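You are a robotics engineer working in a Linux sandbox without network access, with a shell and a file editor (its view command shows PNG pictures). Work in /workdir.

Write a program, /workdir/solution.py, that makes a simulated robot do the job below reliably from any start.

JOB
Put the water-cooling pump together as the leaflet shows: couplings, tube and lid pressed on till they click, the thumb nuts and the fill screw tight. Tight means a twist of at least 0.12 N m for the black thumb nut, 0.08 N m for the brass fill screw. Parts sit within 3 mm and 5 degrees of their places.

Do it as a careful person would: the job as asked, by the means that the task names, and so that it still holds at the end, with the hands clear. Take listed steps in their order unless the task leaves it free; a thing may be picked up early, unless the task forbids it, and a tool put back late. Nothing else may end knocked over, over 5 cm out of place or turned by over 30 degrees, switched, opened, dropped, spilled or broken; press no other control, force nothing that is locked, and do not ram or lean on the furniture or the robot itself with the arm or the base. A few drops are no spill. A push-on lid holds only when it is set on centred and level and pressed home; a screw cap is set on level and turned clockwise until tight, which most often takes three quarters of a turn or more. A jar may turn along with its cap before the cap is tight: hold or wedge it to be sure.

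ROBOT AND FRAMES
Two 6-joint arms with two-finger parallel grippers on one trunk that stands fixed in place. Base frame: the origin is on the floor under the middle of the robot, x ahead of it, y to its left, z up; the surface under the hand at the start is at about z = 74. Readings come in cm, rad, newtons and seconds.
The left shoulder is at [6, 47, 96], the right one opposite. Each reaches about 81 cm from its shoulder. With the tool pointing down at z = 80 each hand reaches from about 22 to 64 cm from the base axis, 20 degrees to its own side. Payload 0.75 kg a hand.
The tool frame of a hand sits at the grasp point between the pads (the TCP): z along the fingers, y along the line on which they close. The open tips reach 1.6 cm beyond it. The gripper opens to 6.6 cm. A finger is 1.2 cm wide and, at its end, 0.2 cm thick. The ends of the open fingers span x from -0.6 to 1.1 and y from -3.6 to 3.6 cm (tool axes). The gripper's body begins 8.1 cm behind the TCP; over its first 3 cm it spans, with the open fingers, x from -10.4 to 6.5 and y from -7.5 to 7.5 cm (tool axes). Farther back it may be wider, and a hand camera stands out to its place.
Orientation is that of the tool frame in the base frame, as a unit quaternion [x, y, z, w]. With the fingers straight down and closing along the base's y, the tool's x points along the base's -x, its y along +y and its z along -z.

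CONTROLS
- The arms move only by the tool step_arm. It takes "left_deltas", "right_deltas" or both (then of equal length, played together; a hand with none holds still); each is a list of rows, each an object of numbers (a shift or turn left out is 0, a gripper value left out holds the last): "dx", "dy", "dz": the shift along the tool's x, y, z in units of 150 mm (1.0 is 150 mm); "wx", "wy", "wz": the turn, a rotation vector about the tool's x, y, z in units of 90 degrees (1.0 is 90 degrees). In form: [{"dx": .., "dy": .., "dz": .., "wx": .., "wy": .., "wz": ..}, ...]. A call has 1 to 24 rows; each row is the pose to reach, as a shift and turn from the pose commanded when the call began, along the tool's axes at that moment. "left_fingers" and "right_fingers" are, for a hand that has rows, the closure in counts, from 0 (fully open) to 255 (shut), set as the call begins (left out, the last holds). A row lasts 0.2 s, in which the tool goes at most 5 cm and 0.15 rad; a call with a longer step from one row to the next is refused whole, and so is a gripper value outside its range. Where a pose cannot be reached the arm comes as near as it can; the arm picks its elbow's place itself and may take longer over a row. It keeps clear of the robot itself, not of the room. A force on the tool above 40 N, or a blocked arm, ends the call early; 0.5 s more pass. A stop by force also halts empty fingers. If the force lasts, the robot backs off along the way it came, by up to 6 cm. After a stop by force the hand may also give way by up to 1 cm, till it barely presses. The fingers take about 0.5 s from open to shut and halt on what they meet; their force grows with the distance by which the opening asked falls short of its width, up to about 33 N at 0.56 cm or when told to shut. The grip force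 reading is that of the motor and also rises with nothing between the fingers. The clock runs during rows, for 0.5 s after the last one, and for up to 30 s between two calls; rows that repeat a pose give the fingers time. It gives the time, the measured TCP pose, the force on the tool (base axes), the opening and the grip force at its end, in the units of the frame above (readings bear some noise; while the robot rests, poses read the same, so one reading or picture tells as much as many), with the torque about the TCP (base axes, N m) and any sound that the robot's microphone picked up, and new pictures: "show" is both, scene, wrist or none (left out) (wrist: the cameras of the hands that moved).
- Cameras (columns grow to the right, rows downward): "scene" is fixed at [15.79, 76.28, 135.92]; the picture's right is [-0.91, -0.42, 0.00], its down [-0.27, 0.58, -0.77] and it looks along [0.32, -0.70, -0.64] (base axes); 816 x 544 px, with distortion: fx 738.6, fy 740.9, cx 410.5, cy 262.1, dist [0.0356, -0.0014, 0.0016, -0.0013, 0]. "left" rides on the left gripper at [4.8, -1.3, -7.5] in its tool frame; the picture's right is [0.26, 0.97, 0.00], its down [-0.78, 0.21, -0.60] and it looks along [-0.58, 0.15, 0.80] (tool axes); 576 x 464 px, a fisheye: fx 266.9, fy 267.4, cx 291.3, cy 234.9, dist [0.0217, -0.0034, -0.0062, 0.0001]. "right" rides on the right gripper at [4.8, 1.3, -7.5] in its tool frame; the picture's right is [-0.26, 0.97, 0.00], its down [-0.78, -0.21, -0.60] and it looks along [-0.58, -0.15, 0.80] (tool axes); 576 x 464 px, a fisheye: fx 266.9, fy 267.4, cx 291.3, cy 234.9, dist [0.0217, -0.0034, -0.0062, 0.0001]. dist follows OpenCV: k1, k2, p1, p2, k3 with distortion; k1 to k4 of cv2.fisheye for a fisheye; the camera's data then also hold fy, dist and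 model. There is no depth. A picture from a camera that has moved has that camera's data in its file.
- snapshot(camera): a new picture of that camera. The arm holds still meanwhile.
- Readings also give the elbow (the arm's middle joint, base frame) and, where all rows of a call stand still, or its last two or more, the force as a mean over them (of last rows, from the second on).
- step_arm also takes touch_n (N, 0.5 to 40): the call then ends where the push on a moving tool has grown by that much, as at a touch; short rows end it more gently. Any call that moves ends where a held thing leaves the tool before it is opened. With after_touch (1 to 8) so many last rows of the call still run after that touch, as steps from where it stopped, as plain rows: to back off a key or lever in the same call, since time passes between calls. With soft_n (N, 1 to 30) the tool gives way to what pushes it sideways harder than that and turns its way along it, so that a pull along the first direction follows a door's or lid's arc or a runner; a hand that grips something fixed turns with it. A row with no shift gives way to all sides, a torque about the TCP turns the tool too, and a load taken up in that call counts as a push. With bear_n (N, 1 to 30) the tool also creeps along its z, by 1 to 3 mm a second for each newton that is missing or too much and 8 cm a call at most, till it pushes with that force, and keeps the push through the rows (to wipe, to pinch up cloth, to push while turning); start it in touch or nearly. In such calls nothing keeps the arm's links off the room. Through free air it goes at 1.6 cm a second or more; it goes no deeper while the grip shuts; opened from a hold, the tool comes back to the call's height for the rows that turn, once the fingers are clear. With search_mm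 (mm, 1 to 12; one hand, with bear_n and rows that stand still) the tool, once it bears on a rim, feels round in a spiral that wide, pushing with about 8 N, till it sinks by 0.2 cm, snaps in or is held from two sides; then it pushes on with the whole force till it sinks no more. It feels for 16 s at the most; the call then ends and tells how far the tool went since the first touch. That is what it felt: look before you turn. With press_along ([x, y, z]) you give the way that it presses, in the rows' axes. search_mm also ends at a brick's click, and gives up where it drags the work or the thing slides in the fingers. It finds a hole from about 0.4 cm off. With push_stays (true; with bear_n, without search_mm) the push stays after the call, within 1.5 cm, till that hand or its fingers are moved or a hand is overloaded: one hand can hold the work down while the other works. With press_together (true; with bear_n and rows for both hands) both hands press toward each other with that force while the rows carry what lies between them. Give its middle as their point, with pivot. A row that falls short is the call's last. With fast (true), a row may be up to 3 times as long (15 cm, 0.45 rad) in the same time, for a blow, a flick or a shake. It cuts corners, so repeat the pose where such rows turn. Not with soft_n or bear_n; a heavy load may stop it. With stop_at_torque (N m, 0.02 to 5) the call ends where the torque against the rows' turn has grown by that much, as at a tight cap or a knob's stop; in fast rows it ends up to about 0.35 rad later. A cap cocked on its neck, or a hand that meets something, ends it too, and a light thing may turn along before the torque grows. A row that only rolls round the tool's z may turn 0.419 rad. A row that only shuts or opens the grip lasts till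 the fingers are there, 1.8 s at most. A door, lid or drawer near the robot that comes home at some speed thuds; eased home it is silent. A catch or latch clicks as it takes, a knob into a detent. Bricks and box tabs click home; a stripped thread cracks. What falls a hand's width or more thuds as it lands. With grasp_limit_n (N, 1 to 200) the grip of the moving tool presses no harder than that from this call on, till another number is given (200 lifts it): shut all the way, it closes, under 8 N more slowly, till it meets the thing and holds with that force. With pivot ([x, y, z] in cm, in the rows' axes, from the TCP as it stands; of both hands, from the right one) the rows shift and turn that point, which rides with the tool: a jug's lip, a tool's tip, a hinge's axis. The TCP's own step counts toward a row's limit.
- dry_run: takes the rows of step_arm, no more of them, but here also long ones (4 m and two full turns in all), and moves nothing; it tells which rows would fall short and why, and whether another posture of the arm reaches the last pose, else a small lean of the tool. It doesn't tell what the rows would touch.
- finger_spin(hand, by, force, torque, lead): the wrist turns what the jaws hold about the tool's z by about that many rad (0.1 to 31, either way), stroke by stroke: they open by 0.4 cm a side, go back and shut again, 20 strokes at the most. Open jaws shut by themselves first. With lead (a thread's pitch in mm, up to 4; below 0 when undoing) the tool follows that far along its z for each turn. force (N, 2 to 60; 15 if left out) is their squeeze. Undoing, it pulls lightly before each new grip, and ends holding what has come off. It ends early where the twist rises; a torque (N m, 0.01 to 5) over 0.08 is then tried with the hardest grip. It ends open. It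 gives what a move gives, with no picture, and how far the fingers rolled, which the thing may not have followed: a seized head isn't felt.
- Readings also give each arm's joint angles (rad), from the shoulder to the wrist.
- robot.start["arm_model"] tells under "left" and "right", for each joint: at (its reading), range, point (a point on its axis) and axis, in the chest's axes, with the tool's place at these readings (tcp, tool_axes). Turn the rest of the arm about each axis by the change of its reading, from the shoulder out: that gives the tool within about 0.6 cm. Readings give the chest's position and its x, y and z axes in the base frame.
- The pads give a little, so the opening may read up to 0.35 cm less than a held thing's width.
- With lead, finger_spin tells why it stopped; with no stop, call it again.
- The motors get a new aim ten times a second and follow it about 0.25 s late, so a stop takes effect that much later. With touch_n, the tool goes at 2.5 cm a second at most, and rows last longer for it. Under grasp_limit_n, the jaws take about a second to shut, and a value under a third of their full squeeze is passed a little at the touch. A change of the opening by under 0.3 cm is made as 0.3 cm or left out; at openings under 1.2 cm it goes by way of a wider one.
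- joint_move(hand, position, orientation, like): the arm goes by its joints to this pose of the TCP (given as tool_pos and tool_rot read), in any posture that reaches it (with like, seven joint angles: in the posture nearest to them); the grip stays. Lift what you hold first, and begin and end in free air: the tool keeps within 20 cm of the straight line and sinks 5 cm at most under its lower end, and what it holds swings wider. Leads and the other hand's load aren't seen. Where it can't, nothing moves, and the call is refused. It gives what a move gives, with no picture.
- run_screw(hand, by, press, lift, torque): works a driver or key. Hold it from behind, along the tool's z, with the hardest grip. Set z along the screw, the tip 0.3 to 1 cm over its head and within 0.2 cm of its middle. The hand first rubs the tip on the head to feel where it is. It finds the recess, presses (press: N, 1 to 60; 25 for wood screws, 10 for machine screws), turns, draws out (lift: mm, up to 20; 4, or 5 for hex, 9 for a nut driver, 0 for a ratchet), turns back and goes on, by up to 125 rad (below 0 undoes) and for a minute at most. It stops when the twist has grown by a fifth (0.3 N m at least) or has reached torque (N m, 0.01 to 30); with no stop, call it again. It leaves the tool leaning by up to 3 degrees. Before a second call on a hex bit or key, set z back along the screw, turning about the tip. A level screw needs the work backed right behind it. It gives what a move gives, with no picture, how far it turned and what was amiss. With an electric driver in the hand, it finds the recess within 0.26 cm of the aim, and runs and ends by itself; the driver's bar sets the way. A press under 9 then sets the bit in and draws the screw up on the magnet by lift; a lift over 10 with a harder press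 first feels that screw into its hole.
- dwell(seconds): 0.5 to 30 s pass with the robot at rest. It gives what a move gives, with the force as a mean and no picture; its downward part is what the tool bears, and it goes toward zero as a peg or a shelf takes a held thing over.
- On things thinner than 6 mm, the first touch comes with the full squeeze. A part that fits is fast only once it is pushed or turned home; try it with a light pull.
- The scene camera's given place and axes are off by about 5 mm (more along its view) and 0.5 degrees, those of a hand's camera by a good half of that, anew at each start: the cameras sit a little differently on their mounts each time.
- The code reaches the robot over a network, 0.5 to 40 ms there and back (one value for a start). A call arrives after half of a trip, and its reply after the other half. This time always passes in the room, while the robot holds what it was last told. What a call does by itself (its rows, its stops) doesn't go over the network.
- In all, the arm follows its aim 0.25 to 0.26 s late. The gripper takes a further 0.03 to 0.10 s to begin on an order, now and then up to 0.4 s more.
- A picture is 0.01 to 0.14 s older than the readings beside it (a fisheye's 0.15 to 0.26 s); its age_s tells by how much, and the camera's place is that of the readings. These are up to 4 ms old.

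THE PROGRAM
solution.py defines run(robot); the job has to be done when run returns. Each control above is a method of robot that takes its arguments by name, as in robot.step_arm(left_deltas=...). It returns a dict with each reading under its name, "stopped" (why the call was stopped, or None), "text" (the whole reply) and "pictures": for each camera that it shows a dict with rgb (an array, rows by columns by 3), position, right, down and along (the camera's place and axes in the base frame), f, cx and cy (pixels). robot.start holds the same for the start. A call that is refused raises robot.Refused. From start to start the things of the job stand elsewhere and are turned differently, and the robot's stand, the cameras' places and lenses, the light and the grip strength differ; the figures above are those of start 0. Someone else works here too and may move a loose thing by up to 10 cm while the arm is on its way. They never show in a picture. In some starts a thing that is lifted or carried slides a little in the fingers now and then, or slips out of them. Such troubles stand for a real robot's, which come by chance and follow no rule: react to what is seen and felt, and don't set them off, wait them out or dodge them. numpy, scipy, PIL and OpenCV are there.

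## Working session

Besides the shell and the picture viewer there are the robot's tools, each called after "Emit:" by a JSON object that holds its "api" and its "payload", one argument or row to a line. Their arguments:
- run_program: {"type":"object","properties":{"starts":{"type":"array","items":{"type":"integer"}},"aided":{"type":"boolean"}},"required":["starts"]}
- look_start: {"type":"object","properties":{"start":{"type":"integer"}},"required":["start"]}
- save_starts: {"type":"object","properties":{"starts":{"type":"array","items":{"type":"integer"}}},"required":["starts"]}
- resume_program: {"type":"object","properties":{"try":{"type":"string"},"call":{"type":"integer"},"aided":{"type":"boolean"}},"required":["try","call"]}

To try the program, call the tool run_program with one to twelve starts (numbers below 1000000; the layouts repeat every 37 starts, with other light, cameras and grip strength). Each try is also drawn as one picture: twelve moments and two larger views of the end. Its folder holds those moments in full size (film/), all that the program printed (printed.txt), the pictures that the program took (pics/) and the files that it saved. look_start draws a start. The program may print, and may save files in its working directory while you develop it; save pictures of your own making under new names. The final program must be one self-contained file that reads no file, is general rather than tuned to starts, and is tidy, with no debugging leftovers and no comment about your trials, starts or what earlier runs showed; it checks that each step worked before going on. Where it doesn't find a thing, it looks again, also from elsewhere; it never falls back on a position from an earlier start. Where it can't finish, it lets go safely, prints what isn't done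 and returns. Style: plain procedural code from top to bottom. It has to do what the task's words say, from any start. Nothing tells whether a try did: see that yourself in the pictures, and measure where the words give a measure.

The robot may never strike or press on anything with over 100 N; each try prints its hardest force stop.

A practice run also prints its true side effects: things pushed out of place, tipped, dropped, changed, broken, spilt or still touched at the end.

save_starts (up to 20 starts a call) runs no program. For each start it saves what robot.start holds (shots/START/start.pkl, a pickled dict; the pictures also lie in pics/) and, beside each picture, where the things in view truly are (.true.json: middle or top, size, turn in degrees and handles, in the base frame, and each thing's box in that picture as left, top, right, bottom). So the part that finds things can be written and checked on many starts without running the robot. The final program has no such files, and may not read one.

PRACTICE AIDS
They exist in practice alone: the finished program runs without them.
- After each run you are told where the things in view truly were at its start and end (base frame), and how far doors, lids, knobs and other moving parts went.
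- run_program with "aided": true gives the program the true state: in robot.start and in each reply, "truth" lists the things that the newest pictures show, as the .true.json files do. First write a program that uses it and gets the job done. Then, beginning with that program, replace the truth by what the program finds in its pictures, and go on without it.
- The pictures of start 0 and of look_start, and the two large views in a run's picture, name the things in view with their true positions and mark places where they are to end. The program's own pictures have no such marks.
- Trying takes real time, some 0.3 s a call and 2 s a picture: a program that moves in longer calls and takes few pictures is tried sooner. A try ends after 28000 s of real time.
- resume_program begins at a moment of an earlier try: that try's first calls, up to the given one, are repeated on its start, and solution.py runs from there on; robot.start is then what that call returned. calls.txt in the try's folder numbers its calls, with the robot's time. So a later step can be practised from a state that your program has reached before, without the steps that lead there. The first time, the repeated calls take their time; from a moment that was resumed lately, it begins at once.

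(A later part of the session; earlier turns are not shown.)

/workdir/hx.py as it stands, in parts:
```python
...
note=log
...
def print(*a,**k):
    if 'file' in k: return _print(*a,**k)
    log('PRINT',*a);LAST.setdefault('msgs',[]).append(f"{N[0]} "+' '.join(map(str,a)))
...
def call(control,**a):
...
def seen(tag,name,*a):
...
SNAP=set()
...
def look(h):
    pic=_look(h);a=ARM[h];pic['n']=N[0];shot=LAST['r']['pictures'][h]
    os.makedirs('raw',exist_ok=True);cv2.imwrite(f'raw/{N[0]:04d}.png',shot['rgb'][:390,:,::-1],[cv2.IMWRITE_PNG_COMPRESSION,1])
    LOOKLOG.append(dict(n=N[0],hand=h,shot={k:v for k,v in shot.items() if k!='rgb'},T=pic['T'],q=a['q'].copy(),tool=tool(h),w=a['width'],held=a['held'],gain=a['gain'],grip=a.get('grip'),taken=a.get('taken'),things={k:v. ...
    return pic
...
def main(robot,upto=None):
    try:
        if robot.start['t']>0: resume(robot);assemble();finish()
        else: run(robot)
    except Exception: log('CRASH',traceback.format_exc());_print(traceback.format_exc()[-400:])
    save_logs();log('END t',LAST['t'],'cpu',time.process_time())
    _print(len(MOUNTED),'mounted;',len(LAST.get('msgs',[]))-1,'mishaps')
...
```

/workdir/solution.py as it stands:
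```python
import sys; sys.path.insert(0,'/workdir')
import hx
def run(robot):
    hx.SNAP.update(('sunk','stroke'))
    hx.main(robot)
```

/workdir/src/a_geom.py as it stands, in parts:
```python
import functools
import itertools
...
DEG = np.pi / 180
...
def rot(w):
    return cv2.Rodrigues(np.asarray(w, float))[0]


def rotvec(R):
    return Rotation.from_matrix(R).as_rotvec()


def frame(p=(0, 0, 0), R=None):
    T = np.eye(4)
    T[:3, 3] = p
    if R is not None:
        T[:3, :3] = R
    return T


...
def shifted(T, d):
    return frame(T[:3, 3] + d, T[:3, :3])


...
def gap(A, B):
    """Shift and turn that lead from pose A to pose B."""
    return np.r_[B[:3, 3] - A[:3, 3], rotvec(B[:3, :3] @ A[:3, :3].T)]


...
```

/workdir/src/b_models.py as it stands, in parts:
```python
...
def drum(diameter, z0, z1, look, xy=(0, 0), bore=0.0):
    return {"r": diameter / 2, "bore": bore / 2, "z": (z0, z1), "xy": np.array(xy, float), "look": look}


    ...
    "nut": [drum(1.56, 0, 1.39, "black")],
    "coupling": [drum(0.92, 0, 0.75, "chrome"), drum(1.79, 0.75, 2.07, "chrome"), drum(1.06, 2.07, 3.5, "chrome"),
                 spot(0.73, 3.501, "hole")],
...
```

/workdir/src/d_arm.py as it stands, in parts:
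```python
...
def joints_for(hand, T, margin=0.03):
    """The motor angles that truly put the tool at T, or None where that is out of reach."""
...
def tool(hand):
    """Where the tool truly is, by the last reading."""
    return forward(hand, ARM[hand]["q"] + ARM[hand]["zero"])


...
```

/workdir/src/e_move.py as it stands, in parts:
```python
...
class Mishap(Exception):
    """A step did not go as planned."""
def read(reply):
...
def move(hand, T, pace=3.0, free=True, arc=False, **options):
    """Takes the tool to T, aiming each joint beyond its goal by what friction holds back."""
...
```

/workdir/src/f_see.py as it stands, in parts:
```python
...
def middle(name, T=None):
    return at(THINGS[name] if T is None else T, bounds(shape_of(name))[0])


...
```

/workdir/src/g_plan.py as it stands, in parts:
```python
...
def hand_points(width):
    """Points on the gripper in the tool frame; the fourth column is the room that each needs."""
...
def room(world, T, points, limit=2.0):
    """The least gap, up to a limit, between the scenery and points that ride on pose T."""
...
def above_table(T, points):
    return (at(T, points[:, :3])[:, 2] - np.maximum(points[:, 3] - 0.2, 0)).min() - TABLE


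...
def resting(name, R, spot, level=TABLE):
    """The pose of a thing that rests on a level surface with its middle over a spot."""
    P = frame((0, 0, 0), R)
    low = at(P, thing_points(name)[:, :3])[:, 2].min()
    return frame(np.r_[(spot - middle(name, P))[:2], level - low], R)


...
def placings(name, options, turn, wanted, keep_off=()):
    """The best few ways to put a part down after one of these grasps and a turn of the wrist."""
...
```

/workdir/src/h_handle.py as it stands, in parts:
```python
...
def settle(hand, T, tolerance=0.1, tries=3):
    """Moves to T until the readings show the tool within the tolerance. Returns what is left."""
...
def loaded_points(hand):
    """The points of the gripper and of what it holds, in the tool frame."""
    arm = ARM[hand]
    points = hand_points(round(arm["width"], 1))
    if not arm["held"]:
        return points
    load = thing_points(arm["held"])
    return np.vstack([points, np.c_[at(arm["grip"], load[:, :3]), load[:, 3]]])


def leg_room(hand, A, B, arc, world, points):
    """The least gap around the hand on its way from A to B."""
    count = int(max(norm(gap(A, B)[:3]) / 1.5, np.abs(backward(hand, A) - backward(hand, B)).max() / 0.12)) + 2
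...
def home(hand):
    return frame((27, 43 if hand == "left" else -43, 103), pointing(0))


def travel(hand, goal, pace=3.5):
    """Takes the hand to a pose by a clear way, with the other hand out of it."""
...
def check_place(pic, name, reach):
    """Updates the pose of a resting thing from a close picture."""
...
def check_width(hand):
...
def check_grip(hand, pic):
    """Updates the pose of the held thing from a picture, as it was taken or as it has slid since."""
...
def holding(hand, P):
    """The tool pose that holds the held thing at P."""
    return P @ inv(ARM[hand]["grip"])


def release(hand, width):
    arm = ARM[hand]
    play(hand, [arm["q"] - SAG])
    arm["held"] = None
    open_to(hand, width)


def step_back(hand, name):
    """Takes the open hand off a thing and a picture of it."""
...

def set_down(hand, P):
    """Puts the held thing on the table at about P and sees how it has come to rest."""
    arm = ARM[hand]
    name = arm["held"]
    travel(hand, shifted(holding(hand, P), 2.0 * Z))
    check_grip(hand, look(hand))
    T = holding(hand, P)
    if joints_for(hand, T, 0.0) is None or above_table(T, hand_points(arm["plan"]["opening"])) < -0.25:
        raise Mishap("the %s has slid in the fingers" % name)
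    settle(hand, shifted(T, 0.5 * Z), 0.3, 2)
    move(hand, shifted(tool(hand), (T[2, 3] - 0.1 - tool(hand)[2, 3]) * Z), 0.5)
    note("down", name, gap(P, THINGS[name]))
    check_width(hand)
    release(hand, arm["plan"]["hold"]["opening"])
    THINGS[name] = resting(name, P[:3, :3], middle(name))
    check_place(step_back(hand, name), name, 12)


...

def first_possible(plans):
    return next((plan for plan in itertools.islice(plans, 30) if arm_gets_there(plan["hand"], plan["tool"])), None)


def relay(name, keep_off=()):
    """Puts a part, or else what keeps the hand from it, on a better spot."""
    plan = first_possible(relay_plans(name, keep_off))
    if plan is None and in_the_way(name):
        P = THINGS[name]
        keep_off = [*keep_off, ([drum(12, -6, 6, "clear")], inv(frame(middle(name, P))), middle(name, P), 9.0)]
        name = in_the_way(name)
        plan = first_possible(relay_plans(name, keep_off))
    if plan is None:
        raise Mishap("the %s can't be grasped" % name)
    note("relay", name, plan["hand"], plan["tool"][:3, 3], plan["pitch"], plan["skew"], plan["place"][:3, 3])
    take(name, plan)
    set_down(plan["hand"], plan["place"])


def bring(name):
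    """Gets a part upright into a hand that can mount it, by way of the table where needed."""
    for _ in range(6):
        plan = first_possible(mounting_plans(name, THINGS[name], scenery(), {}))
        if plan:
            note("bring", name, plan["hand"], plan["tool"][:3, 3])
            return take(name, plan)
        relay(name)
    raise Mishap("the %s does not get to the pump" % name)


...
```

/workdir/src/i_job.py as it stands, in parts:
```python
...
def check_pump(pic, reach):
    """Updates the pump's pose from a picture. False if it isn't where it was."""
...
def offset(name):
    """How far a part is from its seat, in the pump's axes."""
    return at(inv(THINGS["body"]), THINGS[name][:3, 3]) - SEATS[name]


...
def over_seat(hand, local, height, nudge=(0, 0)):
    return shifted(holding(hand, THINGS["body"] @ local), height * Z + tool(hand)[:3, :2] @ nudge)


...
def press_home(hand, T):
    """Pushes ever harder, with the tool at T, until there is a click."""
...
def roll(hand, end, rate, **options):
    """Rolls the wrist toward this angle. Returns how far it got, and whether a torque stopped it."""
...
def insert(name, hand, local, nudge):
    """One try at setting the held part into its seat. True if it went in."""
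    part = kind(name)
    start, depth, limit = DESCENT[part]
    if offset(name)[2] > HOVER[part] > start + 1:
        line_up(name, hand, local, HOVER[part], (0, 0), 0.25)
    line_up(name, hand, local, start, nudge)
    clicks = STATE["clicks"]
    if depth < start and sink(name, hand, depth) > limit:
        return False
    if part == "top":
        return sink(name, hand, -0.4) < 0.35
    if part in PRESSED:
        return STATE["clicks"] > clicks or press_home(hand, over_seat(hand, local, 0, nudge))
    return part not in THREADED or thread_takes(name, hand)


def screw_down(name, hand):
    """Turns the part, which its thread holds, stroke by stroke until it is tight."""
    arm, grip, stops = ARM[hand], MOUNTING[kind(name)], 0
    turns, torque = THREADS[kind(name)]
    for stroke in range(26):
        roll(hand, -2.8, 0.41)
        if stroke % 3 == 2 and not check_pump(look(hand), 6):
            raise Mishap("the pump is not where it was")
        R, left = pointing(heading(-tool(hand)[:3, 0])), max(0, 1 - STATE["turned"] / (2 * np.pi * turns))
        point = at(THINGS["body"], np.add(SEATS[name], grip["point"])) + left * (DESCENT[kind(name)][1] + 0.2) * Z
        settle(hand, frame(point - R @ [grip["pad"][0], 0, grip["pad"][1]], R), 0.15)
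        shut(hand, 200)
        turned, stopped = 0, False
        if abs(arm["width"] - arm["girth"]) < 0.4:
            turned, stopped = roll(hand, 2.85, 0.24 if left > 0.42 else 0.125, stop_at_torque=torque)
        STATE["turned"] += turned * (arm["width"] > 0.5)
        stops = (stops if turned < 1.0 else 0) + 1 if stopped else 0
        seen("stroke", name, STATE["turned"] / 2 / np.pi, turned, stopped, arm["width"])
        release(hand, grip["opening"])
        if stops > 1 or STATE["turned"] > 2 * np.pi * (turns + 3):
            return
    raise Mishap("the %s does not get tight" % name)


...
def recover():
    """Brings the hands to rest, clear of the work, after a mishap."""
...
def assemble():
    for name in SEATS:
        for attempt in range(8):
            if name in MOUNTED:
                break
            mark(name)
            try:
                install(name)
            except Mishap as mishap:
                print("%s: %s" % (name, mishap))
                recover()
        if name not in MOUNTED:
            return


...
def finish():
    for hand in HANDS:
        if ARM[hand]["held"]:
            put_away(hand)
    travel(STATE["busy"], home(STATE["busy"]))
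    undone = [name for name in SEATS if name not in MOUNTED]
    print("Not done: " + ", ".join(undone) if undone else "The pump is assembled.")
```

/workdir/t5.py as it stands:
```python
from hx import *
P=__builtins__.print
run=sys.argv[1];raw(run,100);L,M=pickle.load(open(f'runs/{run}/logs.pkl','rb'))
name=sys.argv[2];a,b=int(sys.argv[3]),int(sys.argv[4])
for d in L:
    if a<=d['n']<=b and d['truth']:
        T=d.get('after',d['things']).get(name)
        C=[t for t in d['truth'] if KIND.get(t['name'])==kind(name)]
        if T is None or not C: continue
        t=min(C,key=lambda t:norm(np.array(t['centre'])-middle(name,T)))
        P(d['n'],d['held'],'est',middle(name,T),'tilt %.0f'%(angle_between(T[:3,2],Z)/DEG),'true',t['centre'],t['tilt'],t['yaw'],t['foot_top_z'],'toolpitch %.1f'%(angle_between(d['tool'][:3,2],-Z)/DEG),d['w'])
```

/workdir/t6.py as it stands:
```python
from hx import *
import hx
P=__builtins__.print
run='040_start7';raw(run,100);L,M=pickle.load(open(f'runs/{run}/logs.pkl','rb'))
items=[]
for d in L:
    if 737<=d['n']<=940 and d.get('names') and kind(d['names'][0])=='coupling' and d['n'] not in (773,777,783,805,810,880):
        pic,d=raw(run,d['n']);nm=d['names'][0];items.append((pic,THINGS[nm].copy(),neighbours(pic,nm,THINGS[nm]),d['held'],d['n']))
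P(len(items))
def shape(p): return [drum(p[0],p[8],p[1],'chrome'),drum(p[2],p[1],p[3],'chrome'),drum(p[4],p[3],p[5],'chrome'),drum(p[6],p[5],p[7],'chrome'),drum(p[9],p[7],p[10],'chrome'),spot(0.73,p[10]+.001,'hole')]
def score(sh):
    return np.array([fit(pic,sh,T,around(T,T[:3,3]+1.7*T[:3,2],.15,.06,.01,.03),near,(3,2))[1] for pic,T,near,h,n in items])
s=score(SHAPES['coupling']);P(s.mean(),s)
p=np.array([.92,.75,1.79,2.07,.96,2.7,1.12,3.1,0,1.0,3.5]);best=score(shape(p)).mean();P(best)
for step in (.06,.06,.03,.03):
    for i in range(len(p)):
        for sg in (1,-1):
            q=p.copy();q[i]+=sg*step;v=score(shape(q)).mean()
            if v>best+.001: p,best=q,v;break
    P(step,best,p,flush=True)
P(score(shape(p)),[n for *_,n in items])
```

View /workdir/v/a.png

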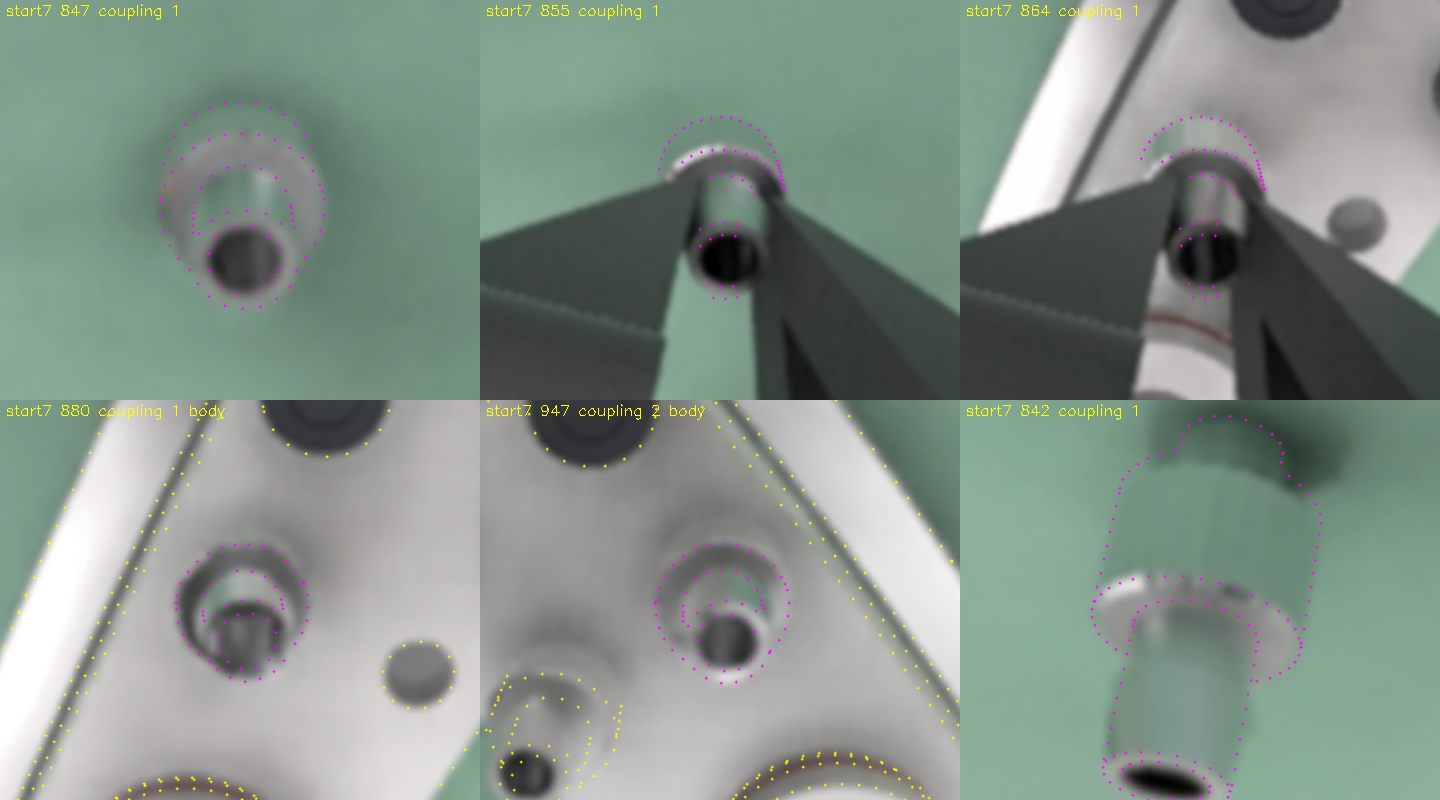

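```bash
cd /workdir
python3 - <<'E'
import re
def sub(f,a,b,n=1):
    s=open(f).read();assert s.count(a)>=1,(f,a);open(f,'w').write(s.replace(a,b,n))
sub('src/b_models.py','drum(0.92, 0, 0.75, "chrome"), drum(1.79, 0.75, 2.07, "chrome"), drum(1.06, 2.07, 3.5, "chrome")','drum(0.92, 0, 0.81, "chrome"), drum(1.71, 0.81, 2.07, "chrome"), drum(1.01, 2.07, 3.5, "chrome")')
s=open('src/h_handle.py').read()
a=s.index('def set_down(');b=s.index('def first_possible')
s=s[:a]+'''def landing(plan):
    """The tool pose that rests the held thing on its place, as level as the hand can hold it there."""
    hand, P = plan["hand"], plan["place"]
    name, grip = ARM[hand]["held"], ARM[hand]["grip"][:3, :3]
    slid = rotvec(plan["grip"][:3, :3].T @ grip)
    for share in np.linspace(0, 1, 6):
        T = holding(hand, resting(name, P[:3, :3] @ rot(share * slid), middle(name, P)))
        free = above_table(T, hand_points(plan["opening"]))
        if joints_for(hand, T, 0.0) is not None and free > -0.2:
            break
    return shifted(T, max(0, -0.2 - free) * Z)


def set_down(plan):
    """Puts the held thing on the table as planned and sees how it has come to rest."""
    hand = plan["hand"]
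    name = ARM[hand]["held"]
    travel(hand, shifted(landing(plan), 2.0 * Z))
    check_grip(hand, look(hand))
    T = landing(plan)
    settle(hand, shifted(T, 0.5 * Z), 0.3, 2)
    move(hand, shifted(tool(hand), (T[2, 3] - 0.1 - tool(hand)[2, 3]) * Z), 0.5)
    note("down", name, gap(plan["place"], THINGS[name]))
    check_width(hand)
    release(hand, plan["hold"]["opening"])
    THINGS[name] = resting(name, plan["place"][:3, :3], middle(name))
    check_place(step_back(hand, name), name, 12)


def put_away(hand):
    """Puts down what the hand holds, wherever there is room."""
    arm = ARM[hand]
    name, plan = arm["held"], arm["plan"]
    options = [{**plan, "grip": arm["grip"], "pitch": pitch} for pitch in {plan["pitch"], 0, 52, -34}]
    stages = [(options, 0, wanted) for wanted in (3, 2, 1, 0)] + [([plan], 0, 0)]
    found = next(itertools.chain.from_iterable(placings(name, *stage) for stage in stages), None)
    if found is None:
        raise Mishap("there is no room to put the %s down" % name)
    set_down(found)


'''+s[b:]
s=s.replace('set_down(plan["hand"], plan["place"])','set_down(plan)')
open('src/h_handle.py','w').write(s)

sub('src/i_job.py','''        roll(hand, -2.8, 0.41)
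        if stroke % 3 == 2 and not check_pump(look(hand), 6):
''','''        roll(hand, -2.8, 0.41)
        if not check_pump(look(hand), 6):
''')
sub('src/i_job.py','for stroke in range(26):','for _ in range(16):')
sub('src/i_job.py','''    arm = ARM[hand]
    start, by = arm["q"][5], np.clip(end - arm["aim"][5], -24 * rate, 24 * rate)
    count = min(24, int(abs(by) / rate) + 1)
    rows = [{"wz": float(by * (k + 1) / count / (90 * DEG))} for k in range(count)]
    stopped = call("step_arm", **{hand + "_deltas": rows}, **options)["stopped"]
    arm["aim"] = arm["q"].copy() if stopped else arm["aim"] + by * np.eye(6)[5]
    return arm["q"][5] - start, "torque" in (stopped or "")
''','''    arm = ARM[hand]
    start, stopped = arm["q"][5], None
    while not stopped and abs(end - arm["aim"][5]) > 0.01:
        by = np.clip(end - arm["aim"][5], -24 * rate, 24 * rate)
        count = min(24, int(abs(by) / rate) + 1)
        rows = [{"wz": float(by * (k + 1) / count / (90 * DEG))} for k in range(count)]
        stopped = call("step_arm", **{hand + "_deltas": rows}, **options)["stopped"]
        arm["aim"] = arm["q"].copy() if stopped else arm["aim"] + by * np.eye(6)[5]
    return arm["q"][5] - start, "torque" in (stopped or "")
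''')
sub('src/i_job.py','''        return STATE["clicks"] > clicks or press_home(hand, over_seat(hand, local, 0, nudge))
''','''        T = shifted(tool(hand), -offset(name)[2] * Z)
        if STATE["clicks"] == clicks and not press_home(hand, T):
            return False
        seen("clicked", name, gap(T, tool(hand))[:3])
        if part == "coupling":
            settle(hand, frame(np.r_[T[:2, 3], tool(hand)[2, 3]], T[:3, :3]), 0.04, 2)
            seen("clicked", name, gap(T, tool(hand))[:3])
        return True
''')
sub('src/i_job.py','''                print("%s: %s" % (name, mishap))
                recover()
''','''                print("%s: %s" % (name, mishap))
                with contextlib.suppress(Mishap):
                    recover()
''')
sub('src/i_job.py','''        if ARM[hand]["held"]:
            put_away(hand)
    travel(STATE["busy"], home(STATE["busy"]))
''','''        with contextlib.suppress(Mishap):
            if ARM[hand]["held"]:
                put_away(hand)
    with contextlib.suppress(Mishap):
        travel(STATE["busy"], home(STATE["busy"]))
''')
sub('src/a_geom.py','import functools','import contextlib\nimport functools')
sub('src/i_job.py','for attempt in range(8):','for _ in range(6):')
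open('solution.py','w').write('''import sys
sys.path.insert(0, '/workdir')
import hx
def run(robot):
    hx.SNAP.update(('sunk', 'stroke', 'clicked'))
    hx.main(robot)
''')
E
git init -q . 2>/dev/null; git add src hx.py >/dev/null 2>&1; git commit -qm "v after 040" 2>&1 | tail -1; python3 -c "import hx"; df -h /workdir | tail -1; du -sh runs
```

```text
bash: line 468: git: command not found
/dev/vda        252G  3.7G   78G   5% /
1.9G	runs
```

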